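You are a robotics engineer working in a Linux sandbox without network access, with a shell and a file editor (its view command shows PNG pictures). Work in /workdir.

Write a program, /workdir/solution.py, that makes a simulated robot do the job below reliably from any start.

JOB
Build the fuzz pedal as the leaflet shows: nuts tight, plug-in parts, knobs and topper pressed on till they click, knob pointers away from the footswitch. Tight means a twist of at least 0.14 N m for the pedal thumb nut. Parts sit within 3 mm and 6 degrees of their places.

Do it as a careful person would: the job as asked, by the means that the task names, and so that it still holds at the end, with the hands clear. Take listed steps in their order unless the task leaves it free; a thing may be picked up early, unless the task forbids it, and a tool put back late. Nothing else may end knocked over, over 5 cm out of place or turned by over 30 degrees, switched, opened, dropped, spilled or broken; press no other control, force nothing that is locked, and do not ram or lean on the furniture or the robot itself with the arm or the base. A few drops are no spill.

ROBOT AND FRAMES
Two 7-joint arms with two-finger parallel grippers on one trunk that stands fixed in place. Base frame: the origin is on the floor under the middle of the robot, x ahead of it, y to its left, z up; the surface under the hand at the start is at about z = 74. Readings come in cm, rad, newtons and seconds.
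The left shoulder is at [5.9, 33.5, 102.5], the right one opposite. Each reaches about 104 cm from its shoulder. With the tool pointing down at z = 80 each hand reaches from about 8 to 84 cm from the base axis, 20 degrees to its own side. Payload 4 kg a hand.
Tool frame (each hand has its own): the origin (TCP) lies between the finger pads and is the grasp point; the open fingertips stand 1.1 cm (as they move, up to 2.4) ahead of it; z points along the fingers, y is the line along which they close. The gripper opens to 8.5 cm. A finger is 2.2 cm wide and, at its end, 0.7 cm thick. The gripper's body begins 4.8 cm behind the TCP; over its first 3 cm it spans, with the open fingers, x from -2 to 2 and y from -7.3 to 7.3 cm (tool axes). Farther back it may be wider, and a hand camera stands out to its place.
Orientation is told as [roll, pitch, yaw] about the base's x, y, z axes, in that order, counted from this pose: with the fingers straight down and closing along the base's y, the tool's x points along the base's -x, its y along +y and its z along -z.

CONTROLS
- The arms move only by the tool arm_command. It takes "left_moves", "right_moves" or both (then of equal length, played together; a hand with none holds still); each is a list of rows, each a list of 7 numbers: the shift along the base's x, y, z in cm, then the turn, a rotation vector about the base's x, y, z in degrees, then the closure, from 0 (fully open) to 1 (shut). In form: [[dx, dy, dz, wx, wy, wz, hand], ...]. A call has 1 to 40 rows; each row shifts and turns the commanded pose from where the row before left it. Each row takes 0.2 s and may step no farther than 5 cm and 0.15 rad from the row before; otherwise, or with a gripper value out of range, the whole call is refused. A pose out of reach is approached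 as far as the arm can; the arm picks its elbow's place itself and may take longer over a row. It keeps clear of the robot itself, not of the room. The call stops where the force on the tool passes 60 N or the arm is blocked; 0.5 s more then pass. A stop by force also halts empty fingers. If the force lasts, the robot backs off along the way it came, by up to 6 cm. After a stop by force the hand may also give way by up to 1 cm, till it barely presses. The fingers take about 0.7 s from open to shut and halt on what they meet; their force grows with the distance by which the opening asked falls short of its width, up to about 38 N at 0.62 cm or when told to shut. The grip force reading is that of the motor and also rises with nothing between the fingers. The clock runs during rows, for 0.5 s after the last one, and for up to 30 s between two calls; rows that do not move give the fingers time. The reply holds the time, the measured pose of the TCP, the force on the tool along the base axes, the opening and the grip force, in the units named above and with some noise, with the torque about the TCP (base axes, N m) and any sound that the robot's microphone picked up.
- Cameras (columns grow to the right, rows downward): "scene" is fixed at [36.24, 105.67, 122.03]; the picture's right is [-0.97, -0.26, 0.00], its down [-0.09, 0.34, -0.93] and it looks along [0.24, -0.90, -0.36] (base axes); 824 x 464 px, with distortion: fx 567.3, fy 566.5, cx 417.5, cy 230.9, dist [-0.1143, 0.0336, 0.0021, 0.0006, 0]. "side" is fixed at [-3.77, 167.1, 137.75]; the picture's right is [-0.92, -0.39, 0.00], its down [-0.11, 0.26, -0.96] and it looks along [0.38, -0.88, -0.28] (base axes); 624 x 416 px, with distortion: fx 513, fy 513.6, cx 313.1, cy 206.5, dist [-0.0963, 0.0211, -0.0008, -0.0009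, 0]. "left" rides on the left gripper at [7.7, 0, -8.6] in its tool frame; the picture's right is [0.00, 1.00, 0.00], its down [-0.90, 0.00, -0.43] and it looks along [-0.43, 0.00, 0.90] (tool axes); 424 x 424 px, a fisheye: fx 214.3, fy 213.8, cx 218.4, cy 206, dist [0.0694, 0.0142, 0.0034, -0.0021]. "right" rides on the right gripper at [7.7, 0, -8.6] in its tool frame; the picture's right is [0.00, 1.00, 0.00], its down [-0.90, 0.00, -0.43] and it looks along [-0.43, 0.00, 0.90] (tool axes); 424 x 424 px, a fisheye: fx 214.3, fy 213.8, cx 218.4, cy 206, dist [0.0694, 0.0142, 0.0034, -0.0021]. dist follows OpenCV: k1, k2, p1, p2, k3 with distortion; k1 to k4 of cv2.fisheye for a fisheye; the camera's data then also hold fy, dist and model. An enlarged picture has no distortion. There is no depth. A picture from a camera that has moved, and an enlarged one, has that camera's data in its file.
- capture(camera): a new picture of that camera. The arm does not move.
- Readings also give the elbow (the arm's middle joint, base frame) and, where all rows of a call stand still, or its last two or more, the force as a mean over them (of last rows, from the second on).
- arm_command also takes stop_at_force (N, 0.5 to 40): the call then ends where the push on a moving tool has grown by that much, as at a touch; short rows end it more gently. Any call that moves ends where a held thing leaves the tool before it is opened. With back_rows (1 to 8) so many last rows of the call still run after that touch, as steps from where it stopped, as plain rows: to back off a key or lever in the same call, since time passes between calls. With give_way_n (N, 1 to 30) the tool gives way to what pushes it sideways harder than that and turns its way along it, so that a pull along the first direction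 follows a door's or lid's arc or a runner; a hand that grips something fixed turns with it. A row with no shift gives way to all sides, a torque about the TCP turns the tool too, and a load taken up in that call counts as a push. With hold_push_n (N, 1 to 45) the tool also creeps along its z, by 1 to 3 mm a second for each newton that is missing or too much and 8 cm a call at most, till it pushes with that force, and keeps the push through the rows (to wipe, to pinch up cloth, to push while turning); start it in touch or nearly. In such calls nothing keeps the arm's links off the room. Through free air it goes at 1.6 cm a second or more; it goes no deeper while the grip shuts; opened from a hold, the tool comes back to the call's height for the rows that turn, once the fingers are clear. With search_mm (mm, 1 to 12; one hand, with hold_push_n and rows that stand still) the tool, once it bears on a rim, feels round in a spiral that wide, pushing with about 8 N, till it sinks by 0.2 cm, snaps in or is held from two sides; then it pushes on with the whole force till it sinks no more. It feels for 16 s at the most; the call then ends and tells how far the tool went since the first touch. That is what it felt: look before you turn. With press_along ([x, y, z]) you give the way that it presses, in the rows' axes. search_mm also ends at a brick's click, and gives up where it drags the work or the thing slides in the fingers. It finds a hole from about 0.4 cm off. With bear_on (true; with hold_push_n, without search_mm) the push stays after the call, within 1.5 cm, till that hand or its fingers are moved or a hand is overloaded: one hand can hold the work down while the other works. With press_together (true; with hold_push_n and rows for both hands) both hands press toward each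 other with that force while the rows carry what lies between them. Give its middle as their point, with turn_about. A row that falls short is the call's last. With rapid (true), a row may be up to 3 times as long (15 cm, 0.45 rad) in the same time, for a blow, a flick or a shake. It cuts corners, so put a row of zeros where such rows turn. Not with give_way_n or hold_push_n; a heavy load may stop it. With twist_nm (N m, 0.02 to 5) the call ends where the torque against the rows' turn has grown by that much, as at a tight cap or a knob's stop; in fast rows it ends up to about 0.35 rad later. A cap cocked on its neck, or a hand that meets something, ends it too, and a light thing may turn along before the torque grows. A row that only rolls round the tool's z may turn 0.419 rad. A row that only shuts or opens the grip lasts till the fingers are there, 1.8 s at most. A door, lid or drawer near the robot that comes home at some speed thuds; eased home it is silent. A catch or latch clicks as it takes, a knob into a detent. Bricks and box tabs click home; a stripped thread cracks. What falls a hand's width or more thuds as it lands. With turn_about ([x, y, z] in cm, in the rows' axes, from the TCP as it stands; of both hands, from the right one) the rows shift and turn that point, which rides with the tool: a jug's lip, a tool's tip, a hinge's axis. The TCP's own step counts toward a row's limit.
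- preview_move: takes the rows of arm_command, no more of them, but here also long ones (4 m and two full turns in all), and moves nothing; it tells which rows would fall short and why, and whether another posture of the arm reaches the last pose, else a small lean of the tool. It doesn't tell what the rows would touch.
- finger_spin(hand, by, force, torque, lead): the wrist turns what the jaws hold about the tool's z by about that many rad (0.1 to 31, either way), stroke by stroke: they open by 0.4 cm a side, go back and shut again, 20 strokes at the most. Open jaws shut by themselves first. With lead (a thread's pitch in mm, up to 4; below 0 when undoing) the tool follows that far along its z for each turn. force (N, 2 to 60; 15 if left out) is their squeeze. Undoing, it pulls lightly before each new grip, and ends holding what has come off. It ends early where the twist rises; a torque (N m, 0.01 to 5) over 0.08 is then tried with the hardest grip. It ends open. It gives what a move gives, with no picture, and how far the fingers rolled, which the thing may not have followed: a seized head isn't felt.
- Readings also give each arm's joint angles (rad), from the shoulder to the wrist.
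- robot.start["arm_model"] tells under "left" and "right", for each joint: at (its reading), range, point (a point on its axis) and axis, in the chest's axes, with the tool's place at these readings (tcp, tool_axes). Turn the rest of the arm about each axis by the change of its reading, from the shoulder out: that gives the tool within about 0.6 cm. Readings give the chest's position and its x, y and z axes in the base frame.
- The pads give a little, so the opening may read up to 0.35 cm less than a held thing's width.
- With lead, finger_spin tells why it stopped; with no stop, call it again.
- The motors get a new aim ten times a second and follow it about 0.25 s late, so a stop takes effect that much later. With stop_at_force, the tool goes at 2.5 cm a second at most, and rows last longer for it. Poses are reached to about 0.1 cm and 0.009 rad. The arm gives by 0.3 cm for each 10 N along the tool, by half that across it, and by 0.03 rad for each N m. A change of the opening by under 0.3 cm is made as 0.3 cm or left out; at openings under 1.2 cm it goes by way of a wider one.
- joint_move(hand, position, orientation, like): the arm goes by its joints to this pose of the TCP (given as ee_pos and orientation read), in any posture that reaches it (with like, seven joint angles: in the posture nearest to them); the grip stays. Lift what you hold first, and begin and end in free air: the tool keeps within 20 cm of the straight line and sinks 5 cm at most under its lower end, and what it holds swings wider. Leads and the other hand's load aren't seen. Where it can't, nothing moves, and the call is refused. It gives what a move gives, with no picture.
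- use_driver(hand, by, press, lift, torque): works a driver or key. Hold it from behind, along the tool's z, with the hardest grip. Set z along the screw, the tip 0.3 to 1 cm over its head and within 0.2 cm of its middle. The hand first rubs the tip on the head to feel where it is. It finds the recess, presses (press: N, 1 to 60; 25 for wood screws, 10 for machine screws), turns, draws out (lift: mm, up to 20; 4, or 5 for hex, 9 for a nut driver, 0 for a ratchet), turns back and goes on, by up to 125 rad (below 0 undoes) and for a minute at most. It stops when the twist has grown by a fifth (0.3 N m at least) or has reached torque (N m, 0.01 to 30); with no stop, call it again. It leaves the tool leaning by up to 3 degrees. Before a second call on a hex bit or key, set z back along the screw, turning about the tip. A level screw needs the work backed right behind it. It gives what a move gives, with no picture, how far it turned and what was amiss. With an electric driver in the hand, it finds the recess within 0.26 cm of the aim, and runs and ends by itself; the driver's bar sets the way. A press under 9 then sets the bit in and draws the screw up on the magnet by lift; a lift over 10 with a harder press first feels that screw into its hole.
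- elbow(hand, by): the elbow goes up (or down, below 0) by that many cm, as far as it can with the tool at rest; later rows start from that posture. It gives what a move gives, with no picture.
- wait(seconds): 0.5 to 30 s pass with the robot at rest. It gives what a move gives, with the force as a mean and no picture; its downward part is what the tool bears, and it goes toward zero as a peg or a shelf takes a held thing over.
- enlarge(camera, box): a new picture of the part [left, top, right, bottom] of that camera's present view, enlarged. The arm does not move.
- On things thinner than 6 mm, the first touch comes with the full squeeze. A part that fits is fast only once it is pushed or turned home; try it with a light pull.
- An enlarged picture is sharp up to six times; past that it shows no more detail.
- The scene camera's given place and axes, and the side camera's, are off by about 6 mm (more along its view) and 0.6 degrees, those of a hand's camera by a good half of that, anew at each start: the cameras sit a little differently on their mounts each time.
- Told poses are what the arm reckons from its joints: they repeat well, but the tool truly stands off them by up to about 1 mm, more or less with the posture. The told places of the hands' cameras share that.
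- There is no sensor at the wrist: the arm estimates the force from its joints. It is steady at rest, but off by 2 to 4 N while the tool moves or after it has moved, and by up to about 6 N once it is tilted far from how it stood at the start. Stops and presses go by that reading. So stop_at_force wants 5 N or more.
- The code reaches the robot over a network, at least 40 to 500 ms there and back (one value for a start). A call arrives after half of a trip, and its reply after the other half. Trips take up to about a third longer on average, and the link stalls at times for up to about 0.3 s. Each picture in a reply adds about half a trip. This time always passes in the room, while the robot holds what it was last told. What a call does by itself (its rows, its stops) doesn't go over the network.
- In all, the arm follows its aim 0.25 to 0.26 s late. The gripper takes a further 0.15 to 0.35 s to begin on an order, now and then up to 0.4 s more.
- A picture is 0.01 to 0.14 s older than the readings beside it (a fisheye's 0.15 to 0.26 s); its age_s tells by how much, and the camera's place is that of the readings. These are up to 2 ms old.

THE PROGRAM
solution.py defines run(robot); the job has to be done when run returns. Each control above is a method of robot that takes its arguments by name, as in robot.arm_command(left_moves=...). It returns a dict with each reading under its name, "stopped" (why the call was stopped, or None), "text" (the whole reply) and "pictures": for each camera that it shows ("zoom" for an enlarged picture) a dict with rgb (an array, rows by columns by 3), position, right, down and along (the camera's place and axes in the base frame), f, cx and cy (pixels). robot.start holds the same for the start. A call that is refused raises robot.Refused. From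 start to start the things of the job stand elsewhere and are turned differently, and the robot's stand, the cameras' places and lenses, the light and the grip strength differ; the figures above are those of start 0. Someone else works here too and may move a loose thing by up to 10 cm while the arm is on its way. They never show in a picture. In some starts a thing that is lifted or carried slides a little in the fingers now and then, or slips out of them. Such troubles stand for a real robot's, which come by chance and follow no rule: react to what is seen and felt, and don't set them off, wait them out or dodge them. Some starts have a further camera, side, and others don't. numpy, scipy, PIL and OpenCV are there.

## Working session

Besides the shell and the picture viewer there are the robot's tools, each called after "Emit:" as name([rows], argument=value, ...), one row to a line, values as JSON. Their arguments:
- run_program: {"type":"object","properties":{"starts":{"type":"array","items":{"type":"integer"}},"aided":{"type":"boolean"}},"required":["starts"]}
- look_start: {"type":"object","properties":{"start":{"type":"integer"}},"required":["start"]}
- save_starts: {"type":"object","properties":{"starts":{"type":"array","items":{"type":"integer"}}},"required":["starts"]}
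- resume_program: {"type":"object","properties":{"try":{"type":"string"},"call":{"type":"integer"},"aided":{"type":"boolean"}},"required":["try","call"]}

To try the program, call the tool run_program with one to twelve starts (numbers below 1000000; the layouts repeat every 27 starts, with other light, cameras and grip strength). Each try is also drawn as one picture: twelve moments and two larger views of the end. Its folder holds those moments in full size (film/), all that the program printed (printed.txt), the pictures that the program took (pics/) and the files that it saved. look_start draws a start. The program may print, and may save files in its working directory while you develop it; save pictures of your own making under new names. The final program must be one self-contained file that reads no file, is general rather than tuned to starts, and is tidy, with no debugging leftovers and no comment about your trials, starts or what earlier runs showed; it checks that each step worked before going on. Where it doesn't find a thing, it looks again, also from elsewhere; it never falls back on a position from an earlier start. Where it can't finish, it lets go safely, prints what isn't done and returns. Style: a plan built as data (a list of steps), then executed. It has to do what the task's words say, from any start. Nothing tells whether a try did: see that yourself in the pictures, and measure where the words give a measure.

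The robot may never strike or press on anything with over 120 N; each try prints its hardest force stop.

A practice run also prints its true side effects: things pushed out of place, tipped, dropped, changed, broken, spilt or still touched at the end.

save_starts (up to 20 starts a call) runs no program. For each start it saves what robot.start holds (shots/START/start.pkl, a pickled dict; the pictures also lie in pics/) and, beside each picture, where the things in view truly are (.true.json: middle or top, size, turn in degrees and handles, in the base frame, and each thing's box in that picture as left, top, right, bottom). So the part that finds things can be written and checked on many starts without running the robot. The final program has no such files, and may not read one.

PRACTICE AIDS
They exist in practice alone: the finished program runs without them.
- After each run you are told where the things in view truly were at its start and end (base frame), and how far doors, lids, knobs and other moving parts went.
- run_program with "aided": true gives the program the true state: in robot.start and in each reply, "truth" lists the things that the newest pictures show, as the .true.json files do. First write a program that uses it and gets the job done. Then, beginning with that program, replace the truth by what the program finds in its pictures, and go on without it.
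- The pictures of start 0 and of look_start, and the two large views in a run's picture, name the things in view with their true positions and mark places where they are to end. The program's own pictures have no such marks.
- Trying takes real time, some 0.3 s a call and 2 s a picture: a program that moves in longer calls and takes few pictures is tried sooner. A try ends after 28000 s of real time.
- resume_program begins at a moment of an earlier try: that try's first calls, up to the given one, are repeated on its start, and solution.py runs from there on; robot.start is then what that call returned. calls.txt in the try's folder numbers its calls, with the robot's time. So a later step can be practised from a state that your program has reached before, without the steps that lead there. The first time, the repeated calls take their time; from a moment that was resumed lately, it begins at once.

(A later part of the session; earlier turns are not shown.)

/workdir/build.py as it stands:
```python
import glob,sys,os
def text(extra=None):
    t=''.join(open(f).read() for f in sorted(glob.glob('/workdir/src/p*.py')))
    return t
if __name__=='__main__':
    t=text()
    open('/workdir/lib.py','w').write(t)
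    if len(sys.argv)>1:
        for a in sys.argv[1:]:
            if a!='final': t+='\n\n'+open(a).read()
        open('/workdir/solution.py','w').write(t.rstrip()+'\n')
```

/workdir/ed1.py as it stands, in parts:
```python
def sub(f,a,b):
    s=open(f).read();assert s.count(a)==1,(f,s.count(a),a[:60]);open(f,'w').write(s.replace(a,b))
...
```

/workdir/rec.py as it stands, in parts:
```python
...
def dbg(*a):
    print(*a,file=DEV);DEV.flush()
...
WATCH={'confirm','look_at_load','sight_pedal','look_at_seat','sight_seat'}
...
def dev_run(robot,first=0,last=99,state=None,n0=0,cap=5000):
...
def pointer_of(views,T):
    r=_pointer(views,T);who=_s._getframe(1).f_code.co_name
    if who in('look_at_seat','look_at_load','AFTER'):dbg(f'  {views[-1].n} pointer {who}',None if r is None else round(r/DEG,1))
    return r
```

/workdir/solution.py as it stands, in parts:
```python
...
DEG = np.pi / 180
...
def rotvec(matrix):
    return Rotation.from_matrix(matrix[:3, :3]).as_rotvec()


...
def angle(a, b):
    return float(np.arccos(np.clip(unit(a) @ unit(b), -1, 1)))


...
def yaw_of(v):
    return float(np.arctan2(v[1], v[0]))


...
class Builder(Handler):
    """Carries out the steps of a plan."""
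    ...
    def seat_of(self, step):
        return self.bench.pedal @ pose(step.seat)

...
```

```bash
cd /workdir && cat src/p24_survey.py; cat pr.py fin.py ed1.py; cat e6.py; ls runs; df -h . | tail -1
```

```text
# ---------------------------------------------------------------------------- the bench seen from above

CELL = 0.1
CORNER, EXTENT = np.array([35.0, -75.0]), (800, 1500)
MAT_HALF, MAT_MARGIN, MAT_THICKNESS = (16, 38), 0.4, 1.1


def cells(points):
    """The row and column of the bench's maps under each point."""
    index = np.round((np.asarray(points)[..., :2] - CORNER) / CELL).astype(int)
    return index[..., 0].clip(0, EXTENT[0] - 1), index[..., 1].clip(0, EXTENT[1] - 1)


def paint(chart, points, value):
    """Fills the hull of the points on a map of the bench."""
    corners = np.round((points[:, 1::-1] - CORNER[::-1]) / CELL * 16).astype(np.int32)
    return cv2.fillConvexPoly(chart, cv2.convexHull(corners), value, cv2.LINE_8, 4)


def disc(radius):
    return cv2.getStructuringElement(cv2.MORPH_ELLIPSE, (2 * round(radius / CELL) + 1,) * 2)


class Tile:
    """One survey picture laid flat on the bench, with the places in it that stand out."""

    def __init__(self, view, middle, level):
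        self.view, self.middle, self.level = view, np.array([*middle, level]), level
        rows, columns = cells([self.middle - 18, self.middle + 18])
        self.window = np.s_[rows[0]:rows[1], columns[0]:columns[1]]
        self.points = np.dstack([*(np.mgrid[self.window] * CELL + CORNER[:, None, None]),
                                 np.full(np.mgrid[self.window][0].shape, level)])
        uv = view.pixels(self.points)
        self.seen = view.shows(self.points.reshape(-1, 3), 1).reshape(uv.shape[:2])
        self.rgb = cv2.GaussianBlur(view.sample(uv, view.rgb), (0, 0), 1)
        self.image = view.sample(uv)

    @cached_property
    def contrast(self):
        """How far each place differs from the strips of bench both along and across it, from 0 to 1."""
        small = cv2.resize(self.image, None, fx=1 / 3, fy=1 / 3, interpolation=cv2.INTER_AREA)
        backs = [cv2.resize(ndimage.median_filter(small, size), self.image.shape[1::-1]) for size in ((35, 1, 1), (1, 35, 1))]
        return np.minimum(np.min([np.linalg.norm(self.image - back, axis=2) for back in backs], 0) / 35, 1)

    def spots(self, things):
        """Small patches that stand out and have sharp edges all round, leaving out known things."""
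        free = (self.seen & ~self.cover(things, 0.3)).astype(np.float32)
        gx, gy = (cv2.Sobel(self.image, cv2.CV_32F, *order, scale=1 / 8) for order in ((1, 0), (0, 1)))
        weight = free / ((gx ** 2 + gy ** 2).sum(2) + 8 ** 2)
        xx, xy, yy = (cv2.GaussianBlur((a * b).sum(2) * weight, (0, 0), 0.6 / CELL) for a, b in ((gx, gx), (gx, gy), (gy, gy)))
        all_round = (xx + yy) / 2 - np.hypot((xx - yy) / 2, xy)
        strength = np.sqrt(cv2.GaussianBlur(self.contrast * free, (0, 0), 0.45 / CELL)) * np.minimum(all_round / 0.16, 1)
        peaks = (strength >= cv2.dilate(strength, disc(0.9))) & (strength > 0.12)
        return [(float(strength[tuple(index)]), self.points[tuple(index)]) for index in np.argwhere(peaks)]

    def cover(self, things, margin):
        """Where the things hide the bench in this picture."""
        chart, eye = np.zeros(EXTENT, np.uint8), self.view.eye
        for thing in things:
            for corners in thing.kind.shape.corners:
                rays = at(thing.pose, corners) - eye
                paint(chart, eye + rays * (self.level - eye[2]) / rays[:, 2:], 1)
        return cv2.dilate(chart[self.window], disc(margin)) > 0


def mosaic(tiles):
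    """A map of the bench in colour, each place from the tile nearest to it, and which tile that is."""
    rgb, source, nearest = np.zeros((*EXTENT, 3), np.uint8), np.full(EXTENT, -1, np.int8), np.full(EXTENT, 99, np.float32)
    for number, tile in enumerate(tiles):
        distance = np.linalg.norm(tile.points - tile.middle, axis=2)
        better = tile.seen & (distance <= nearest[tile.window])
        rgb[tile.window][better], nearest[tile.window][better] = tile.rgb[better], distance[better]
        source[tile.window][better] = number
    return rgb, source


def best_patch(mask, half, yaws, hollow=False):
    """The place and turn at which a rectangle best covers a mask and no more, and how well."""
    coarse = 4
    mask = cv2.resize(mask.astype(np.float32), None, fx=1 / coarse, fy=1 / coarse, interpolation=cv2.INTER_AREA)
    steps = np.arange(-int(np.hypot(*half) / CELL / coarse) - 5, int(np.hypot(*half) / CELL / coarse) + 6) * CELL * coarse
    grid, best = np.stack(np.meshgrid(steps, steps, indexing="ij"), -1), (-1, None)
    for yaw in yaws:
        outside = (abs(grid @ rot(yaw * Z)[:2, :2]) - half).max(-1)
        inner, outer = (abs(outside + 0.2) < 0.8, abs(outside - 2) < 0.7) if hollow else (outside < 0, abs(outside - 0.8) < 0.6)
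        score = cv2.filter2D(mask, -1, (inner / inner.sum() - outer / outer.sum()).astype(np.float32),
                             borderType=cv2.BORDER_CONSTANT)
        if score.max() > best[0]:
            place = CORNER + (np.add(np.unravel_index(score.argmax(), score.shape), 0.375)) * coarse * CELL
            best = (float(score.max()), pose([*place, 0], rot(yaw * Z)))
    return best


def find_plate(views, kind, T):
    """Fits one of the big parts, which lies level somewhere near T, perhaps the other way round."""
    views = [v for v in views if len(v.outline(kind.shape, T)[0]) > 20]
    fits = [Fit(T, 0.0, 0)]
    for flip in [] if not views else [0] if kind.same else [0, np.pi]:
        poses = [pose(T[:3, 3], rot((flip + yaw) * Z) @ T[:3, :3]) for yaw in np.linspace(-6, 6, 11) * DEG]
        start = scan(views, kind.shape, poses, lattice(1.2, 0, 0.1), 0.22)[0][1]
        slack = (1, 1, 0.3, 0.01, 0.01, 0.2)
        fits.append(fit(views, kind.shape, fit(views, kind.shape, start, 0.4, slack).pose, 0.12, slack))
    return max(fits, key=lambda result: result.score)


def find_tipped_plate(views, kind, T, middle):
    """Fits one of the big parts, turned much as in T, that may lie tipped and at any height near middle."""
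    yaws = np.add.outer([0] if kind.same else [0, 180], [-8, -4, 0, 4, 8]).ravel() * DEG
    turns = [rot(lean * DEG) @ rot(yaw * Z) @ T[:3, :3] for lean in lattice(27, 0, 9) for yaw in yaws]
    found = scan(views, kind.shape, [pose(middle - R @ (SLABS.get(kind, 2) * Z), R) for R in turns], lattice(2.8, 3.5, 0.35), 0.45)
    slack = (2, 2, 2, 0.5, 0.5, 0.5)
    fits = [refit(views, kind.shape, fit(views, kind.shape, start, 0.9, slack).pose, (0.25, 0.5), slack) for _, start in found[:8]]
    return max(fits, key=lambda result: result.score)


def find_mat(tiles, masks, level):
    half = np.subtract(MAT_HALF, MAT_MARGIN)
    _, T = best_patch(masks["blue"], half, np.arange(-20, 21, 2) * DEG)
    corners = [(*(half * s), 0) for s in ((1, 1), (1, -1), (-1, -1), (-1, 1))]
    border = Shape(marks=[Stroke(a, b) for a, b in zip(corners, np.roll(corners, 1, 0))], step=0.5)
    T, views = shifted(T, level * Z), [tile.view for tile in tiles]
    start = scan(views, border, [turned(T, a * DEG * Z, T[:3, 3]) for a in np.arange(-1.5, 1.6, 0.25)], lattice(1.2, 0, 0.1), 0.15)
    return fit(views, border, start[0][1], 0.2, (1, 1, 0.05, 0.001, 0.001, 0.1))
import sys,re
for d in sys.argv[1:]:
    print('####',d);cur='';on=False
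    for l in open(f'runs/{d}/dev.txt'):
        if l.startswith('== '):on='press' in l
        if not on:continue
        if l.startswith(('== ','!!','POINTER')) or 'pointer look' in l:
            if cur:print(cur);cur=''
            print(l.strip()[:100])
        if l.startswith('PICK'):grip=l.split(' c',1)[1].split('->')[0]
        m=re.match(r'\s+(\d+) t\d+ (\w+)<(\w+) (\w) \[(.*?)\] F \[(.*?)\] w (\S+) (T\S+)?(.*)',l)
        if m and (m[2] in('push_home','wiggle') or m[3]=='sink'):
            p=list(map(float,m[5].split()));F=list(map(float,m[6].split()))
            if m[2]=='descend':
                if cur:print(cur)
                cur=f'  {m[1]} w{m[7]} {grip if float(m[7])>.3 else ""} z{p[2]}';z0=p[2]
            cur+=f" {'W' if m[2]=='wiggle' else ''}{(z0-p[2])*100:.0f}@{F[2]:.0f}"+('*' if 'heard' in l else '')
    if cur:print(cur)
"""python3 fin.py rundirs: last truth of each thing relative to the base"""
import sys,pickle,numpy as np
np.set_printoptions(precision=2,suppress=True,linewidth=200)
for d in sys.argv[1:]:
    f=open(f'runs/{d}/log.pkl','rb');last={}
    while 1:
        try:n,name,k,r=pickle.load(f)
        except Exception:break
        T=r.get('truth') or []
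        b=[t for t in T if 'base' in t['name']]
        if not b:continue
        b=b[0];a=np.radians(b['yaw']+90);R=np.array([[np.cos(a),np.sin(a),0],[-np.sin(a),np.cos(a),0],[0,0,1]])
        if R[0,0]<0:R=np.diag([-1,-1,1])@R
        for t in T:
            p=R@(np.array(t['centre'])-b['centre'])
            if t is not b and abs(p[0])<8 and abs(p[1])<6:last[t['name']+str(np.round(p[:2]/4).astype(int)) if 'spacer' in t['name'] or 'nut' in t['name'] or 'transistor' in t['name'] else t['name']]=(p,t['tilt'],n)
    print(d,'; '.join(f"{k.split()[-1][:4] if '[' not in k else k.split('[')[0].split()[-1][:4]} {v[0]}^{v[1]}".replace('[ ','[') for k,v in last.items() if 'spacer' not in k))
def sub(f,a,b):
    s=open(f).read();assert s.count(a)==1,(f,s.count(a),a[:60]);open(f,'w').write(s.replace(a,b))
H,B,R,G,D,U='src/p30_hands.py','src/p40_bench.py','src/p22_recognise.py','src/p50_grasps.py','src/p60_handler.py','src/p70_builder.py'
ATTEMPTS=3
def truth_at(b,step,label):
    seat=b.seat_of(step);T=[t for t in b.rig.readings.get('truth') or [] if np.linalg.norm(np.array(t['centre'])-seat[:3,3])<1.0 and max(t['size'])<6]
    dbg('XT',label,step.kind.name,[(t['centre'],t['tilt'],t['yaw']) for t in T],'seat',seat[:3,3].round(2))
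    return T[0]['tilt'] if T else 0
def inspect(b,step,label):
    global TAG
    seat=b.seat_of(step);hand=b.bench.nearer_hand(seat[:3,3]);TAG='inspect'
    views=b.bench.pictures(hand,seat[:3,3],step.kind.shape.radius+1,[(-3,7,17),(-3,-7,17),(5,0,17)],[step.kind])
    TAG=None
    r=refit(views,step.kind.shape,seat,(.12,.25,.4),(.4,.4,.4,.3,.3,.1))
    dbg('XI',label,views[0].n,'%.2f'%r.score,(r.pose[:3,3]-seat[:3,3]).round(2),'lean',(r.pose[:2,2]/DEG).round(1),'%.1f'%(angle(r.pose[:3,2],Z)/DEG))
    truth_at(b,step,label);return r.pose
def grab(b,step,T,along=None):
    th=Thing(step.kind,T);P=Planner(b.bench,th,[t for t in b.bench.things if gap(t.pose,T)>.9 or t.kind in PLATES])
    ways=[g for g in grips(step.kind,T) if abs(g.jaw[2])<.5]
    if along is not None:
        good=[g for g in ways if abs(T[:3,:3]@g.jaw@unit(along))>.85]
        m=P.transfer(P.picks(T,good),[T]) if good else None
    if along is None or m is None:m=P.transfer(P.picks(T,ways),[T])
    if m is None:raise Trouble('no grab')
    dbg('XG',desc(m,T),'jaw',(T[:3,:3]@m.grip.jaw).round(2),'along',along)
    b.hover(T,m);b.take_hold(th,m);return m
_line_up=Builder.line_up
DONE=set()
def foot_of(b,step):return b.seat_of(step)[:3,3]-.8*Z
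def line_up(self,step,move):
    tool=_line_up(self,step,move);self.lean=None
    if step.kind in PRONGS and id(step) not in DONE:
        DONE.add(id(step));k=int(abs(self.bench.pedal[1,3]*7))+len(DONE)
        self.lean=7*DEG*heading(k*np.pi/2);dbg('XP lean',self.lean/DEG)
        tool=turned(tool,self.lean,foot_of(self,step));self.steady(move.hand,shifted(tool,(step.lead_in+.4)*Z))
    self.step=step
    return tool
Builder.line_up=line_up
_let=Handler.let_go
def let_go(self,hand):
    if _s._getframe(1).f_code.co_name=='plug_in' and self.clicked:
        truth_at(self,self.step,'clicked')
        if self.lean is not None and self.step.seat[1]>1:
            hand.follow([turned(hand.aim,-self.lean*s,foot_of(self,self.step)) for s in(.25,.5,.75,1)],3);truth_at(self,self.step,'turned back in hand')
    _let(self,hand)
Handler.let_go=let_go
def AFTER(b,i,step):
  if step.kind in PRONGS:
    with suppress(Trouble):
        seat=b.seat_of(step);T=inspect(b,step,'after press')
        if truth_at(b,step,'')>=4:
            lean=flat(T[:3,2]);m=grab(b,step,seat,lean);truth_at(b,step,'squeezed');b.let_go(m.hand);T=inspect(b,step,'after squeeze')
        if truth_at(b,step,'')>=4:
            lean=flat(T[:3,2]);m=grab(b,step,T,lean);v=turn_between(T[:3,2],Z)
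            m.hand.follow([turned(m.hand.aim,v*s,foot_of(b,step)) for s in(.3,.6,.9,1.2,1.5)],3);truth_at(b,step,'overturned')
            b.let_go(m.hand);T=inspect(b,step,'after overturn')
        if truth_at(b,step,'')>=4:
            m=grab(b,step,T);b.rig.sounds=''
            for k in range(8):m.hand.follow([shifted(m.hand.aim,.2*Z)],2)
            truth_at(b,step,'pulled');dbg('XS',b.rig.sounds);tru(b.rig,'base','board')
            m.hand.load=Load(step.kind,m.grip,centred(inv(m.hand.pose)@shifted(T,1.5*Z),m.grip),T)
            b.rig.sounds='';tool=shifted(m.hand.aim,-1.6*Z);b.sink(m.hand,tool);b.push_home(m.hand,tool[2,3],24,33);b.let_go(m.hand);inspect(b,step,'pushed again')
        else:
            m=grab(b,step,seat);v=8*DEG*unit(flat(m.hand.aim[:3,0]))
            m.hand.follow([turned(m.hand.aim,v*s,foot_of(b,step)) for s in(.25,.5,.75,1)],3);truth_at(b,step,'bent')
            b.let_go(m.hand);inspect(b,step,'after bending')
  if step.kind is BATTERY:
    with suppress(Trouble):
        T=inspect(b,step,'battery');th=Thing(BATTERY,T);b.bench.built.pop();b.bench.loose.append(th);b.rig.sounds=''
        with suppress(Trouble):b.push_with_fingertips(step,th)
        dbg('XS',b.rig.sounds);inspect(b,step,'battery pushed')
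def run(robot):dev_run(robot,last=11,cap=3000)
003_start0
004_start0
005_start0
006_start0
007_start0
008_start0
009_start0
010_start0
011_start0
012_start0
013_start0
014_start0
015_start0
016_start0
016_start10
016_start2
016_start20
017_start0
017_start1
017_start2
017_start3
017_start4
017_start5
017_start6
017_start7
017_start8
018_start1
019_start1
020_start1
021_start1
022_start1
022_start2
022_start3
022_start4
023_start0
023_start1
023_start3
023_start4
023_start5
024_start10
024_start11
024_start12
024_start13
024_start2
024_start4
024_start6
024_start7
024_start8
024_start9
025_start14
025_start15
025_start16
025_start17
025_start18
025_start19
025_start20
025_start21
025_start22
025_start23
026_start21
026_start24
026_start25
026_start26
027_start21
027_start24
027_start25
027_start26
/dev/vda        252G  7.4G   74G  10% /
```

```bash
cd /workdir && cat > full.py <<'EOF'
_inspect=Builder.inspect
def inspect(self,step):
    off=_inspect(self,step);seat=self.seat_of(step)
    T=[t for t in self.rig.readings.get('truth') or [] if np.linalg.norm(np.array(t['centre'])-seat[:3,3])<1.0 and max(t['size'])<6]
    dbg('INSPECT',step.kind.name,'d',off[:3,3].round(2),'r',(rotvec(off)/DEG).round(1),'lean %.1f'%(angle(off[:3,2],Z)/DEG),'truth',[(t['name'],t['tilt'],t['yaw']) for t in T],'pedal yaw %.1f'%(yaw_of(self.bench.pedal[:3,0])/DEG))
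    return off
Builder.inspect=inspect
WATCH|={'inspect'}
def run(robot):dev_run(robot,cap=9000)
EOF
python3 - <<'EOF'
from ed1 import *
sub('rec.py',"if who in('look_at_seat','look_at_load','AFTER')","if who in('look_at_seat','look_at_load','AFTER','inspect')")
EOF
python3 build.py rec.py full.py && python3 -c "import ast;ast.parse(open('solution.py').read())" && cp -r src src_028
```

```text
(no output)
```

Emit:
run_program(starts=[25,26,15,20,21,24,0,1,3,5], aided=true)

```text
start 25: the program ran to its end; ended at 4965 s after 1632 calls; force stops 0; side effects: fz knob2 on the floor; picture: runs/028_start25/film.png
truly, at the start (base frame, cm): pedal base middle [72.5, -12.5, 78.3], turned -90.0 degrees; board spacer middle [55.5, 27.0, 75.7], turned -144.0 degrees; board spacer middle [61.7, 27.7, 75.7], turned -20.0 degrees; board spacer middle [56.5, 16.7, 75.7], turned -33.0 degrees; board spacer middle [61.9, -7.3, 75.7], turned -16.0 degrees; fuzz circuit board middle [74.0, 4.5, 78.3], turned -90.0 degrees; block battery middle [55.8, -36.8, 75.9], turned -168.0 degrees; pedal wall frame middle [73.5, -30.0, 77.1], turned -90.0 degrees; pedal face plate middle [74.0, 20.5, 77.3], turned -90.0 degrees; germanium transistor middle [61.9, -1.0, 75.6], turned -144.0 degrees; germanium transistor middle [58.8, -8.6, 75.6], turned -44.0 degrees; clipping module middle [70.2, -39.6, 75.7], turned -20.0 degrees; pedal thumb nut middle [59.1, -13.2, 75.7], turned -14.0 degrees; pedal thumb nut middle [53.5, -22.0, 75.7], turned 61.0 degrees; pedal thumb nut middle [53.3, 11.4, 75.7], turned 156.0 degrees; pedal thumb nut middle [52.1, -27.7, 74.8], turned -69.0 degrees
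truly, at the end (base frame, cm): pedal base middle [72.5, -12.3, 78.3], turned -90.0 degrees; board spacer middle [65.5, -17.2, 76.8], turned 118.0 degrees; board spacer middle [65.6, -7.3, 76.8], turned -22.0 degrees; board spacer middle [79.5, -17.4, 76.8], turned -139.0 degrees; board spacer middle [79.6, -7.4, 76.8], turned 30.0 degrees; fuzz circuit board middle [72.6, -12.3, 79.7], turned -90.0 degrees; block battery middle [70.0, -12.2, 78.4], turned -90.0 degrees; pedal wall frame middle [72.6, -12.3, 78.2], turned -90.0 degrees; pedal face plate middle [72.5, -12.2, 81.4], turned -90.0 degrees; germanium transistor middle [73.1, -16.5, 78.6], turned -135.0 degrees; germanium transistor middle [73.2, -8.1, 78.6], turned 120.0 degrees; pedal thumb nut middle [65.5, -17.2, 81.1], turned 32.0 degrees; pedal thumb nut middle [65.6, -7.2, 81.1], turned 40.0 degrees; pedal thumb nut middle [79.6, -7.3, 81.1], turned -105.0 degrees; pedal thumb nut middle [79.5, -17.3, 81.1], turned 171.0 degrees; pedal knob middle [76.2, -8.9, 81.6], turned -90.0 degrees
Trying to press the module: the fingers did not get the module.
Trying to press the transistor: the fingers did not get the transistor.
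Trying to press the transistor: the fingers did not get the transistor.
Trying to press the transistor: the fingers did not get the transistor.
Trying to press the red knob: the right arm cannot follow.
Trying to press the red knob: the right arm cannot follow.
Trying to press the red knob: no red knob is to be seen.
Trying to press the red knob: no red knob is to be seen.
Trying to press the red knob: no red knob is to be seen.
TIME CAP

start 26: the program ran to its end; ended at 2544 s after 933 calls; force stops 1, the hardest at 60 N; side effects: none; picture: runs/028_start26/film.png
truly, at the start (base frame, cm): pedal base middle [72.5, -2.5, 78.3], turned -90.0 degrees; board spacer middle [56.2, 40.9, 74.6], turned 27.0 degrees; board spacer middle [54.4, 36.1, 75.7], turned -148.0 degrees; board spacer middle [61.6, 27.2, 75.7], turned -125.0 degrees; board spacer middle [55.8, 14.7, 75.7], turned 55.0 degrees; fuzz circuit board middle [74.0, 14.5, 78.3], turned -90.0 degrees; block battery middle [57.4, -26.2, 75.9], turned 91.0 degrees; pedal wall frame middle [73.5, -20.0, 77.1], turned -90.0 degrees; pedal face plate middle [74.0, 30.5, 77.3], turned -90.0 degrees; germanium transistor middle [59.9, -18.5, 75.6], turned -34.0 degrees; germanium transistor middle [51.7, -13.0, 74.5], turned -172.0 degrees; clipping module middle [51.4, 6.2, 74.6], turned 154.0 degrees; pedal thumb nut middle [61.0, 8.7, 75.7], turned -71.0 degrees; pedal thumb nut middle [60.8, -11.0, 75.7], turned 8.0 degrees; pedal thumb nut middle [60.0, -3.6, 75.7], turned -117.0 degrees; pedal thumb nut middle [53.9, -2.1, 75.7], turned -156.0 degrees
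truly, at the end (base frame, cm): pedal base middle [72.8, -2.3, 78.3], turned -90.0 degrees; board spacer middle [65.9, -7.4, 76.8], turned -146.0 degrees; board spacer middle [65.7, 2.6, 76.8], turned -160.0 degrees; board spacer middle [79.8, -7.3, 76.8], turned -166.0 degrees; board spacer middle [79.7, 2.7, 76.8], turned -15.0 degrees; fuzz circuit board middle [72.8, -2.3, 79.7], turned -90.0 degrees; block battery middle [70.2, -2.3, 78.4], turned 91.0 degrees; pedal wall frame middle [72.7, -2.3, 78.2], turned -90.0 degrees; pedal face plate middle [72.8, -2.4, 81.4], turned -90.0 degrees; germanium transistor middle [73.4, 1.9, 78.5], turned 179.0 degrees; germanium transistor middle [73.4, -6.5, 78.6], turned 57.0 degrees; clipping module middle [73.4, -2.3, 78.6], turned 91.0 degrees; pedal thumb nut middle [79.8, -7.3, 81.1], turned -144.0 degrees; pedal thumb nut middle [65.8, 2.6, 81.1], turned -96.0 degrees; pedal thumb nut middle [65.8, -7.4, 81.1], turned 155.0 degrees; pedal thumb nut middle [79.7, 2.7, 81.1], turned -116.0 degrees
Trying to press the module: the right hand was stopped on its way: stopped in row 6 (right hand): the held thing left the tool; the commanded pose is now the measured one.
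Trying to press the transistor: the fingers did not get the transistor.
Trying to screw the thumb nut: the nut did not come tight on the face plate.
built

start 15: the program ran to its end; ended at 3698 s after 1469 calls; force stops 0; side effects: none; picture: runs/028_start15/film.png
truly, at the start (base frame, cm): pedal base middle [72.5, -2.5, 78.3], turned -90.0 degrees; board spacer middle [53.1, 33.5, 75.7], turned -25.0 degrees; board spacer middle [64.4, 41.8, 74.6], turned -103.0 degrees; board spacer middle [54.7, 25.2, 75.7], turned 159.0 degrees; board spacer middle [53.5, 13.4, 75.7], turned 35.0 degrees; fuzz circuit board middle [74.0, 14.5, 78.3], turned -90.0 degrees; block battery middle [60.7, -11.1, 75.9], turned 77.0 degrees; pedal wall frame middle [73.5, -20.0, 77.1], turned -90.0 degrees; pedal face plate middle [74.0, 30.5, 77.3], turned -90.0 degrees; germanium transistor middle [54.6, -0.3, 75.6], turned 37.0 degrees; germanium transistor middle [54.4, -4.0, 75.6], turned -83.0 degrees; clipping module middle [60.9, -22.3, 75.7], turned 153.0 degrees; pedal thumb nut middle [54.4, -10.1, 75.7], turned 39.0 degrees; pedal thumb nut middle [52.0, 19.7, 75.0], turned 94.0 degrees; pedal thumb nut middle [53.9, -19.8, 75.7], turned 8.0 degrees; pedal thumb nut middle [52.0, 3.3, 74.9], turned 160.0 degrees
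truly, at the end (base frame, cm): pedal base middle [72.4, -2.3, 78.3], turned -90.0 degrees; board spacer middle [65.4, 2.6, 76.8], turned -23.0 degrees; board spacer middle [65.4, -7.3, 76.8], turned 156.0 degrees; board spacer middle [79.4, -7.3, 76.8], turned 108.0 degrees; board spacer middle [79.4, 2.7, 76.8], turned 11.0 degrees; fuzz circuit board middle [72.4, -2.4, 79.7], turned -90.0 degrees; block battery middle [69.9, -2.3, 78.5], turned 90.0 degrees; pedal wall frame middle [72.3, -2.5, 78.2], turned -90.0 degrees; pedal face plate middle [72.4, -2.4, 81.4], turned -89.0 degrees; germanium transistor middle [73.0, -6.6, 78.6], turned 148.0 degrees; germanium transistor middle [73.0, 1.8, 78.5], turned 106.0 degrees; clipping module middle [73.0, -2.3, 78.6], turned 90.0 degrees; pedal thumb nut middle [65.4, -7.4, 81.1], turned 136.0 degrees; pedal thumb nut middle [59.6, -28.0, 75.7], turned -157.0 degrees; pedal thumb nut middle [79.4, -7.3, 81.1], turned 30.0 degrees; pedal thumb nut middle [65.4, 2.6, 81.1], turned 5.0 degrees
Trying to lay the spacer: the spacer is no longer where it was.
Trying to screw the thumb nut: the thumb nut does not come to lie the right way.
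Trying to screw the thumb nut: the thumb nut does not come to lie the right way.
Trying to screw the thumb nut: the thumb nut does not come to lie the right way.
Trying to screw the thumb nut: the thumb nut does not come to lie the right way.
Trying to screw the thumb nut: the thumb nut does not come to lie the right way.
Trying to screw the thumb nut: the thumb nut did not come up: stopped in row 3 (right hand): the held thing left the tool; the commanded pose is now the measured one.
Trying to screw the thumb nut: the thumb nut does not come to lie the right way.
Trying to screw the thumb nut: the thumb nut does not come to lie the right way.
FAILED 20 screw the thumb nut
built

start 20: the program ran to its end; ended at 2535 s after 874 calls; force stops 0; side effects: none; picture: runs/028_start20/film.png
truly, at the start (base frame, cm): pedal base middle [69.2, -9.0, 78.3], turned 96.0 degrees; board spacer middle [60.1, 26.7, 75.7], turned -57.0 degrees; board spacer middle [67.0, 41.4, 74.6], turned -39.0 degrees; board spacer middle [51.4, 30.5, 74.6], turned -86.0 degrees; board spacer middle [60.3, 11.2, 75.7], turned -6.0 degrees; fuzz circuit board middle [74.0, 9.5, 78.3], turned -90.0 degrees; block battery middle [61.0, -23.8, 75.9], turned 0.0 degrees; pedal wall frame middle [73.5, -25.0, 77.1], turned -90.0 degrees; pedal face plate middle [74.0, 25.5, 77.3], turned -90.0 degrees; germanium transistor middle [63.8, 15.2, 75.6], turned -45.0 degrees; germanium transistor middle [52.3, -29.8, 74.8], turned 177.0 degrees; clipping module middle [54.1, -34.5, 75.7], turned 179.0 degrees; pedal thumb nut middle [52.1, -11.9, 74.8], turned 12.0 degrees; pedal thumb nut middle [62.7, 7.3, 75.7], turned -20.0 degrees; pedal thumb nut middle [53.3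, -17.9, 75.7], turned 129.0 degrees; pedal thumb nut middle [53.4, 3.2, 75.7], turned -72.0 degrees
truly, at the end (base frame, cm): pedal base middle [69.2, -8.7, 78.3], turned 96.0 degrees; board spacer middle [76.7, -13.0, 76.8], turned 16.0 degrees; board spacer middle [62.7, -14.5, 76.8], turned -82.0 degrees; board spacer middle [61.7, -4.5, 76.8], turned 157.0 degrees; board spacer middle [75.7, -3.1, 76.8], turned -55.0 degrees; fuzz circuit board middle [69.2, -8.8, 79.7], turned -84.0 degrees; block battery middle [66.7, -9.0, 78.4], turned -84.0 degrees; pedal wall frame middle [69.2, -8.8, 78.2], turned -85.0 degrees; pedal face plate middle [69.1, -8.8, 81.4], turned -85.0 degrees; germanium transistor middle [69.4, -4.5, 78.6], turned -169.0 degrees; germanium transistor middle [70.2, -12.9, 78.6], turned -81.0 degrees; clipping module middle [69.8, -8.7, 78.6], turned 96.0 degrees; pedal thumb nut middle [62.7, -14.4, 81.1], turned -75.0 degrees; pedal thumb nut middle [61.7, -4.5, 81.1], turned 156.0 degrees; pedal thumb nut middle [75.6, -3.1, 81.1], turned -45.0 degrees; pedal thumb nut middle [76.6, -13.0, 81.1], turned 159.0 degrees
Trying to lay the spacer: the spacer is no longer where it was.
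Trying to screw the thumb nut: the nut did not come tight on the face plate.
Trying to screw the thumb nut: the right arm cannot follow.
built

start 21: the program ran to its end; ended at 4987 s after 1692 calls; force stops 0; side effects: fz knob1 on the floor; picture: runs/028_start21/film.png
truly, at the start (base frame, cm): pedal base middle [72.5, -2.5, 78.3], turned -90.0 degrees; board spacer middle [55.2, 33.3, 75.7], turned 93.0 degrees; board spacer middle [52.6, 38.8, 74.6], turned 132.0 degrees; board spacer middle [58.1, 28.1, 75.7], turned -52.0 degrees; board spacer middle [53.6, 3.0, 75.7], turned 154.0 degrees; fuzz circuit board middle [74.0, 14.5, 78.3], turned -90.0 degrees; block battery middle [75.6, -34.9, 75.9], turned -123.0 degrees; pedal wall frame middle [73.5, -20.0, 77.1], turned -90.0 degrees; pedal face plate middle [74.0, 30.5, 77.3], turned -90.0 degrees; germanium transistor middle [53.8, -3.2, 75.6], turned -57.0 degrees; germanium transistor middle [52.9, 6.4, 75.6], turned 85.0 degrees; clipping module middle [56.6, 9.2, 75.7], turned -124.0 degrees; pedal thumb nut middle [53.8, -9.1, 75.7], turned -89.0 degrees; pedal thumb nut middle [60.7, 4.3, 75.7], turned 43.0 degrees; pedal thumb nut middle [60.8, 23.3, 75.7], turned 11.0 degrees; pedal thumb nut middle [54.4, -20.9, 75.7], turned 130.0 degrees
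truly, at the end (base frame, cm): pedal base middle [72.5, -2.3, 78.3], turned -90.0 degrees; board spacer middle [65.5, 2.6, 76.8], turned -92.0 degrees; board spacer middle [65.6, -7.3, 76.8], turned 46.0 degrees; board spacer middle [79.6, -7.2, 76.8], turned -95.0 degrees; board spacer middle [79.5, 2.7, 76.8], turned 143.0 degrees; fuzz circuit board middle [72.6, -2.3, 79.7], turned -90.0 degrees; block battery middle [70.0, -2.2, 78.4], turned -89.0 degrees; pedal wall frame middle [72.5, -2.4, 78.2], turned -90.0 degrees; pedal face plate middle [72.5, -2.3, 81.4], turned -90.0 degrees; clipping module middle [73.2, -2.3, 78.6], turned 90.0 degrees; pedal thumb nut middle [65.5, 2.6, 81.1], turned 126.0 degrees; pedal thumb nut middle [65.5, -7.4, 81.1], turned -19.0 degrees; pedal thumb nut middle [79.5, 2.7, 81.1], turned -124.0 degrees; pedal thumb nut middle [79.5, -7.3, 81.1], turned -113.0 degrees; pedal knob middle [76.1, 1.1, 81.6], turned -89.0 degrees; pedal knob middle [49.3, -15.8, 0.9], turned -176.0 degrees
Trying to press the teal knob: joint_move was refused: it found no way there; nothing moved.
Trying to press the teal knob: no teal knob is to be seen.
Trying to press the teal knob: no teal knob is to be seen.
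Trying to press the teal knob: no teal knob is to be seen.
Trying to press the teal knob: no teal knob is to be seen.
TIME CAP

start 24: the program ran to its end; ended at 6445 s after 2297 calls; force stops 0; side effects: fz spacer2 on the floor; ds white lead a was pushed out of place; ds white lead was pushed out of place; picture: runs/028_start24/film.png
truly, at the start (base frame, cm): pedal base middle [72.5, -2.5, 78.3], turned -90.0 degrees; board spacer middle [65.1, 41.7, 74.6], turned -28.0 degrees; board spacer middle [59.8, 32.2, 75.7], turned 83.0 degrees; board spacer middle [51.4, 25.9, 74.6], turned -95.0 degrees; board spacer middle [57.2, 14.7, 75.7], turned -152.0 degrees; fuzz circuit board middle [74.0, 14.5, 78.3], turned -90.0 degrees; block battery middle [53.1, -28.5, 75.9], turned 134.0 degrees; pedal wall frame middle [73.5, -20.0, 77.1], turned -90.0 degrees; pedal face plate middle [74.0, 30.5, 77.3], turned -90.0 degrees; germanium transistor middle [60.3, 9.6, 75.6], turned 27.0 degrees; germanium transistor middle [54.2, -19.0, 75.6], turned 82.0 degrees; clipping module middle [60.7, -22.2, 75.7], turned -8.0 degrees; pedal thumb nut middle [50.9, 6.4, 75.0], turned 95.0 degrees; pedal thumb nut middle [51.9, -3.5, 75.0], turned -94.0 degrees; pedal thumb nut middle [63.0, 20.2, 75.7], turned 134.0 degrees; pedal thumb nut middle [59.2, -6.4, 75.7], turned 139.0 degrees
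truly, at the end (base frame, cm): pedal base middle [72.7, -2.5, 78.3], turned -89.0 degrees; board spacer middle [65.6, 2.4, 76.8], turned -38.0 degrees; board spacer middle [79.8, -7.4, 76.8], turned 98.0 degrees; board spacer middle [35.5, 65.9, 0.6], turned -145.0 degrees; board spacer middle [79.6, 2.6, 76.8], turned 161.0 degrees; fuzz circuit board middle [74.0, 14.5, 78.3], turned -90.0 degrees; block battery middle [53.1, -28.5, 75.9], turned 134.0 degrees; pedal wall frame middle [73.5, -20.0, 77.1], turned -90.0 degrees; pedal face plate middle [74.0, 30.5, 77.3], turned -90.0 degrees; germanium transistor middle [60.3, 9.7, 75.6], turned 116.0 degrees; germanium transistor middle [54.3, -19.0, 75.6], turned -8.0 degrees; clipping module middle [60.8, -22.2, 75.7], turned -8.0 degrees; pedal thumb nut middle [50.9, 6.4, 75.0], turned 95.0 degrees; pedal thumb nut middle [51.9, -3.5, 75.0], turned -94.0 degrees; pedal thumb nut middle [63.0, 20.2, 75.7], turned 134.0 degrees; pedal thumb nut middle [59.2, -6.4, 75.7], turned 139.0 degrees
Trying to lay the spacer: the right hand was stopped on its way: stopped in row 11 (right hand): the held thing left the tool; the commanded pose is now the measured one.
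Trying to lay the spacer: no spacer is to be seen.
Trying to lay the spacer: the spacer did not stay where it was set down.
Trying to lay the spacer: the fingers met something on their way to the spacer.
Trying to lay the spacer: no spacer is to be seen.
Trying to lay the spacer: no spacer is to be seen.
Trying to lay the spacer: no spacer is to be seen.
Trying to lay the spacer: the spacer does not go into its seat.
TIME CAP

start 0: the program ran to its end; ended at 2314 s after 853 calls; force stops 0; side effects: none; picture: runs/028_start0/film.png
truly, at the start (base frame, cm): pedal base middle [72.5, -2.5, 78.3], turned -90.0 degrees; board spacer middle [66.3, 46.9, 74.6], turned -177.0 degrees; board spacer middle [53.7, 34.3, 75.7], turned -49.0 degrees; board spacer middle [55.1, 27.9, 75.7], turned 88.0 degrees; board spacer middle [51.0, 14.1, 74.6], turned -90.0 degrees; fuzz circuit board middle [74.0, 14.5, 78.3], turned -90.0 degrees; block battery middle [59.7, -29.0, 75.9], turned -149.0 degrees; pedal wall frame middle [73.5, -20.0, 77.1], turned -90.0 degrees; pedal face plate middle [74.0, 30.5, 77.3], turned -90.0 degrees; germanium transistor middle [52.9, 7.0, 75.6], turned 87.0 degrees; germanium transistor middle [52.1, -11.1, 74.5], turned 64.0 degrees; clipping module middle [55.2, -6.5, 75.7], turned 18.0 degrees; pedal thumb nut middle [61.2, 8.9, 75.7], turned 140.0 degrees; pedal thumb nut middle [60.0, -15.0, 75.7], turned -41.0 degrees; pedal thumb nut middle [57.8, -0.7, 75.7], turned 170.0 degrees; pedal thumb nut middle [53.4, -1.9, 75.7], turned 151.0 degrees
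truly, at the end (base frame, cm): pedal base middle [72.3, -2.3, 78.3], turned -90.0 degrees; board spacer middle [65.3, -7.3, 76.8], turned 123.0 degrees; board spacer middle [65.3, 2.7, 76.8], turned -82.0 degrees; board spacer middle [79.4, -7.2, 76.8], turned 51.0 degrees; board spacer middle [79.3, 2.8, 76.8], turned 132.0 degrees; fuzz circuit board middle [72.3, -2.3, 79.7], turned -90.0 degrees; block battery middle [69.8, -2.2, 78.4], turned -90.0 degrees; pedal wall frame middle [72.3, -2.3, 78.2], turned -90.0 degrees; pedal face plate middle [72.2, -2.4, 81.4], turned -90.0 degrees; germanium transistor middle [72.9, -6.5, 78.6], turned 164.0 degrees; clipping module middle [72.9, -2.2, 78.6], turned 90.0 degrees; pedal thumb nut middle [65.2, 2.7, 81.1], turned 59.0 degrees; pedal thumb nut middle [79.3, -7.3, 81.1], turned -135.0 degrees; pedal thumb nut middle [65.3, -7.3, 81.1], turned 57.0 degrees; pedal thumb nut middle [79.2, 2.7, 81.1], turned -130.0 degrees; pedal knob middle [75.9, 1.2, 81.6], turned -90.0 degrees
Trying to tuck in the battery: the battery is no longer where it was.
built

start 1: the program ran to its end; ended at 2378 s after 825 calls; force stops 0; side effects: none; picture: runs/028_start1/film.png
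truly, at the start (base frame, cm): pedal base middle [72.5, -12.5, 78.3], turned -90.0 degrees; board spacer middle [72.5, 37.9, 74.6], turned 140.0 degrees; board spacer middle [59.3, 33.1, 74.6], turned -89.0 degrees; board spacer middle [54.3, 18.2, 75.7], turned -134.0 degrees; board spacer middle [53.9, -7.5, 75.7], turned 99.0 degrees; fuzz circuit board middle [74.0, 4.5, 78.3], turned -90.0 degrees; block battery middle [82.8, -45.6, 75.9], turned -105.0 degrees; pedal wall frame middle [73.5, -30.0, 77.1], turned -90.0 degrees; pedal face plate middle [74.0, 20.5, 77.3], turned -90.0 degrees; germanium transistor middle [56.5, -4.0, 75.6], turned 19.0 degrees; germanium transistor middle [54.6, -34.2, 75.6], turned -17.0 degrees; clipping module middle [51.7, -24.2, 75.1], turned 146.0 degrees; pedal thumb nut middle [59.2, 7.7, 75.7], turned 26.0 degrees; pedal thumb nut middle [60.6, -12.1, 75.7], turned -37.0 degrees; pedal thumb nut middle [56.2, 12.8, 75.7], turned 131.0 degrees; pedal thumb nut middle [53.2, 0.6, 75.7], turned -53.0 degrees
truly, at the end (base frame, cm): pedal base middle [72.4, -12.4, 78.3], turned -89.0 degrees; board spacer middle [65.5, -17.5, 76.8], turned -9.0 degrees; board spacer middle [65.3, -7.6, 76.8], turned -82.0 degrees; board spacer middle [79.5, -17.4, 76.8], turned -121.0 degrees; board spacer middle [79.4, -7.4, 76.8], turned 103.0 degrees; fuzz circuit board middle [72.4, -12.5, 79.7], turned -89.0 degrees; block battery middle [69.9, -12.4, 78.5], turned -89.0 degrees; pedal wall frame middle [72.3, -12.4, 78.2], turned -89.0 degrees; pedal face plate middle [72.4, -12.4, 81.4], turned -90.0 degrees; germanium transistor middle [73.0, -8.2, 78.6], turned 90.0 degrees; germanium transistor middle [73.1, -16.6, 78.6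], turned -102.0 degrees; clipping module middle [73.0, -12.5, 78.6], turned 91.0 degrees; pedal thumb nut middle [79.4, -17.4, 81.1], turned 12.0 degrees; pedal thumb nut middle [65.4, -17.5, 81.1], turned 59.0 degrees; pedal thumb nut middle [79.3, -7.4, 81.1], turned -52.0 degrees; pedal thumb nut middle [65.3, -7.5, 81.1], turned 161.0 degrees
Trying to lay the spacer: the right hand was stopped on its way: stopped in row 5 (right hand): the held thing left the tool; the commanded pose is now the measured one.
built

start 3: the program ran to its end; ended at 3892 s after 1545 calls; force stops 0; side effects: none; picture: runs/028_start3/film.png
truly, at the start (base frame, cm): pedal base middle [72.5, -7.5, 78.3], turned -90.0 degrees; board spacer middle [55.3, 31.3, 75.7], turned 115.0 degrees; board spacer middle [58.5, 34.0, 74.6], turned 81.0 degrees; board spacer middle [54.8, 20.2, 75.7], turned 116.0 degrees; board spacer middle [55.9, 14.6, 75.7], turned -94.0 degrees; fuzz circuit board middle [74.0, 9.5, 78.3], turned -90.0 degrees; block battery middle [60.8, -30.4, 75.9], turned 26.0 degrees; pedal wall frame middle [73.5, -25.0, 77.1], turned -90.0 degrees; pedal face plate middle [74.0, 25.5, 77.3], turned -90.0 degrees; germanium transistor middle [60.4, 15.7, 75.6], turned -40.0 degrees; germanium transistor middle [61.8, -2.5, 75.6], turned 102.0 degrees; clipping module middle [62.0, 4.3, 75.7], turned -107.0 degrees; pedal thumb nut middle [52.0, 13.6, 74.6], turned 25.0 degrees; pedal thumb nut middle [61.6, 11.4, 75.7], turned 23.0 degrees; pedal thumb nut middle [50.2, 5.4, 74.6], turned 22.0 degrees; pedal thumb nut middle [57.8, 2.7, 75.7], turned -73.0 degrees
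truly, at the end (base frame, cm): pedal base middle [72.4, -7.3, 78.3], turned -90.0 degrees; board spacer middle [65.3, -2.3, 76.8], turned 141.0 degrees; board spacer middle [65.5, -12.4, 76.8], turned -55.0 degrees; board spacer middle [79.4, -12.2, 76.8], turned 79.0 degrees; board spacer middle [79.4, -2.2, 76.8], turned -67.0 degrees; fuzz circuit board middle [72.4, -7.2, 79.7], turned -90.0 degrees; block battery middle [69.9, -7.2, 78.4], turned 90.0 degrees; pedal wall frame middle [72.3, -7.3, 78.2], turned -90.0 degrees; pedal face plate middle [72.4, -7.3, 81.4], turned -90.0 degrees; germanium transistor middle [73.1, -11.4, 78.5], turned -180.0 degrees; clipping module middle [73.0, -7.2, 78.6], turned 91.0 degrees; pedal thumb nut middle [79.4, -12.2, 81.1], turned -74.0 degrees; pedal thumb nut middle [65.3, -2.3, 81.1], turned -142.0 degrees; pedal thumb nut middle [59.1, 23.4, 75.7], turned -13.0 degrees; pedal thumb nut middle [65.4, -12.3, 81.1], turned -176.0 degrees; pedal knob middle [76.0, -3.8, 81.6], turned -90.0 degrees
Trying to press the transistor: the left hand was stopped on its way: stopped in row 9 (left hand): the held thing left the tool; the commanded pose is now the measured one.
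Trying to tuck in the battery: the battery does not go into its cradle.
Trying to screw the thumb nut: the thumb nut does not come to lie the right way.
Trying to screw the thumb nut: the left hand was stopped on its way: stopped in row 4 (left hand): the held thing left the tool; the commanded pose is now the measured one.
Trying to screw the thumb nut: the thumb nut does not come to lie the right way.
Trying to screw the thumb nut: the left hand was stopped on its way: stopped in row 16 (left hand): the held thing left the tool; the commanded pose is now the measured one.
Trying to screw the thumb nut: the thumb nut does not come to lie the right way.
Trying to screw the thumb nut: the left hand was stopped on its way: stopped in row 17 (left hand): the held thing left the tool; the commanded pose is now the measured one.
Trying to screw the thumb nut: the thumb nut does not come to lie the right way.
Trying to screw the thumb nut: the thumb nut does not come to lie the right way.
Trying to screw the thumb nut: the thumb nut does not come to lie the right way.
FAILED 20 screw the thumb nut
built

start 5: the program ran to its end; ended at 2578 s after 890 calls; force stops 0; side effects: none; picture: runs/028_start5/film.png
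truly, at the start (base frame, cm): pedal base middle [72.5, -2.5, 78.3], turned -90.0 degrees; board spacer middle [57.7, 39.5, 74.6], turned -180.0 degrees; board spacer middle [54.6, 43.5, 74.6], turned -109.0 degrees; board spacer middle [57.5, 24.9, 75.7], turned -90.0 degrees; board spacer middle [54.8, 14.5, 75.7], turned 128.0 degrees; fuzz circuit board middle [74.0, 14.5, 78.3], turned -90.0 degrees; block battery middle [53.4, -6.8, 75.9], turned 38.0 degrees; pedal wall frame middle [73.5, -20.0, 77.1], turned -90.0 degrees; pedal face plate middle [74.0, 30.5, 77.3], turned -90.0 degrees; germanium transistor middle [61.6, -24.7, 75.6], turned 80.0 degrees; germanium transistor middle [59.9, -12.9, 75.6], turned 5.0 degrees; clipping module middle [51.3, -25.4, 74.9], turned -113.0 degrees; pedal thumb nut middle [53.2, 20.8, 75.7], turned -21.0 degrees; pedal thumb nut middle [61.3, -17.6, 75.7], turned -87.0 degrees; pedal thumb nut middle [53.2, -19.1, 75.7], turned -106.0 degrees; pedal thumb nut middle [53.4, 9.3, 75.7], turned 112.0 degrees
truly, at the end (base frame, cm): pedal base middle [72.6, -2.4, 78.3], turned -89.0 degrees; board spacer middle [65.6, 2.5, 76.8], turned 159.0 degrees; board spacer middle [65.7, -7.6, 76.8], turned -54.0 degrees; board spacer middle [79.7, -7.3, 76.8], turned -84.0 degrees; board spacer middle [79.6, 2.6, 76.8], turned 81.0 degrees; fuzz circuit board middle [72.6, -2.5, 79.7], turned -89.0 degrees; block battery middle [70.1, -2.5, 78.4], turned 91.0 degrees; pedal wall frame middle [72.6, -2.5, 78.2], turned -90.0 degrees; pedal face plate middle [72.6, -2.4, 81.4], turned -89.0 degrees; germanium transistor middle [73.3, -6.7, 78.5], turned -178.0 degrees; germanium transistor middle [73.2, 1.7, 78.6], turned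 89.0 degrees; clipping module middle [73.2, -2.5, 78.6], turned 91.0 degrees; pedal thumb nut middle [79.5, 2.7, 81.1], turned 166.0 degrees; pedal thumb nut middle [65.7, -7.5, 81.1], turned -95.0 degrees; pedal thumb nut middle [79.7, -7.3, 81.1], turned 8.0 degrees; pedal thumb nut middle [65.5, 2.5, 81.1], turned 104.0 degrees
Trying to lay the spacer: the spacer is no longer where it was.
Trying to press the transistor: the fingers did not get the transistor.
Trying to press the black knob: the black knob does not find its way in.
built
```

```bash
cd /workdir && for s in 25 21; do echo "#### $s"; grep -n "^!!\|^== step 2[2-9]\|^PICK.*knob" runs/028_start$s/dev.txt | cut -c1-220; done
```

```text
#### 25
264:!! Trying to press the module: the fingers did not get the module.
378:!! Trying to press the transistor: the fingers did not get the transistor.
391:!! Trying to press the transistor: the fingers did not get the transistor.
404:!! Trying to press the transistor: the fingers did not get the transistor.
733:== step 22 press the topper
776:== step 23 straighten the topper
785:== step 24 press the black knob
786:PICK black knob [ 75.474 -42.808  75.691] t0 r c1.8 60/15>20/15 (-0.75,0.30) w2.12 -> [76.005 -8.647 81.449] t0
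828:== step 25 straighten the black knob
838:== step 26 press the teal knob
839:PICK teal knob [ 68.401 -47.719  75.991] t0 r c1.6 90/25>-48/25 (-0.75,0.60) w2.12 -> [ 76.032 -12.092  81.444] t0
883:== step 27 straighten the teal knob
893:== step 28 press the red knob
894:PICK red knob [ 76.041 -54.883  75.071] t90 r c0.7 -64/15>45/15 (-0.45,0.60) w2.12 -> [59.    22.    76.321] t90
908:!! Trying to press the red knob: the right arm cannot follow.
937:PICK red knob [ 71.189 -14.246  81.499] t90 r c3.3 -26/5>-45/5 (0.90,0.75) w1.78 -> [ 59.    -41.     76.321] t90
958:PICK red knob [ 58.913 -40.977  75.871] t90 r c5.0 45/-35>15/55 (0.00,0.00) w2.12 -> [59.    22.    76.141] t0
973:!! Trying to press the red knob: the right arm cannot follow.
1111:!! Trying to press the red knob: no red knob is to be seen.
1240:!! Trying to press the red knob: no red knob is to be seen.
1379:!! Trying to press the red knob: no red knob is to be seen.
1469:!! TIME CAP
#### 21
653:== step 22 press the topper
695:== step 23 straighten the topper
704:== step 24 press the black knob
705:PICK black knob [ 88.514 -32.69   74.893] t0 r c2.0 45/35>-15/35 (-0.60,0.45) w2.12 -> [76.132  1.16  81.779] t0
747:== step 25 straighten the black knob
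758:== step 26 press the teal knob
759:PICK teal knob [ 59.252 -40.294  75.073] t90 r c3.1 -76/-35>22/55 (-0.15,0.30) w2.12 -> [59.    23.    76.143] t0
771:!! Trying to press the teal knob: joint_move was refused: it found no way there; nothing moved.
916:!! Trying to press the teal knob: no teal knob is to be seen.
1057:!! Trying to press the teal knob: no teal knob is to be seen.
1199:!! Trying to press the teal knob: no teal knob is to be seen.
1339:!! Trying to press the teal knob: no teal knob is to be seen.
1449:!! TIME CAP
```

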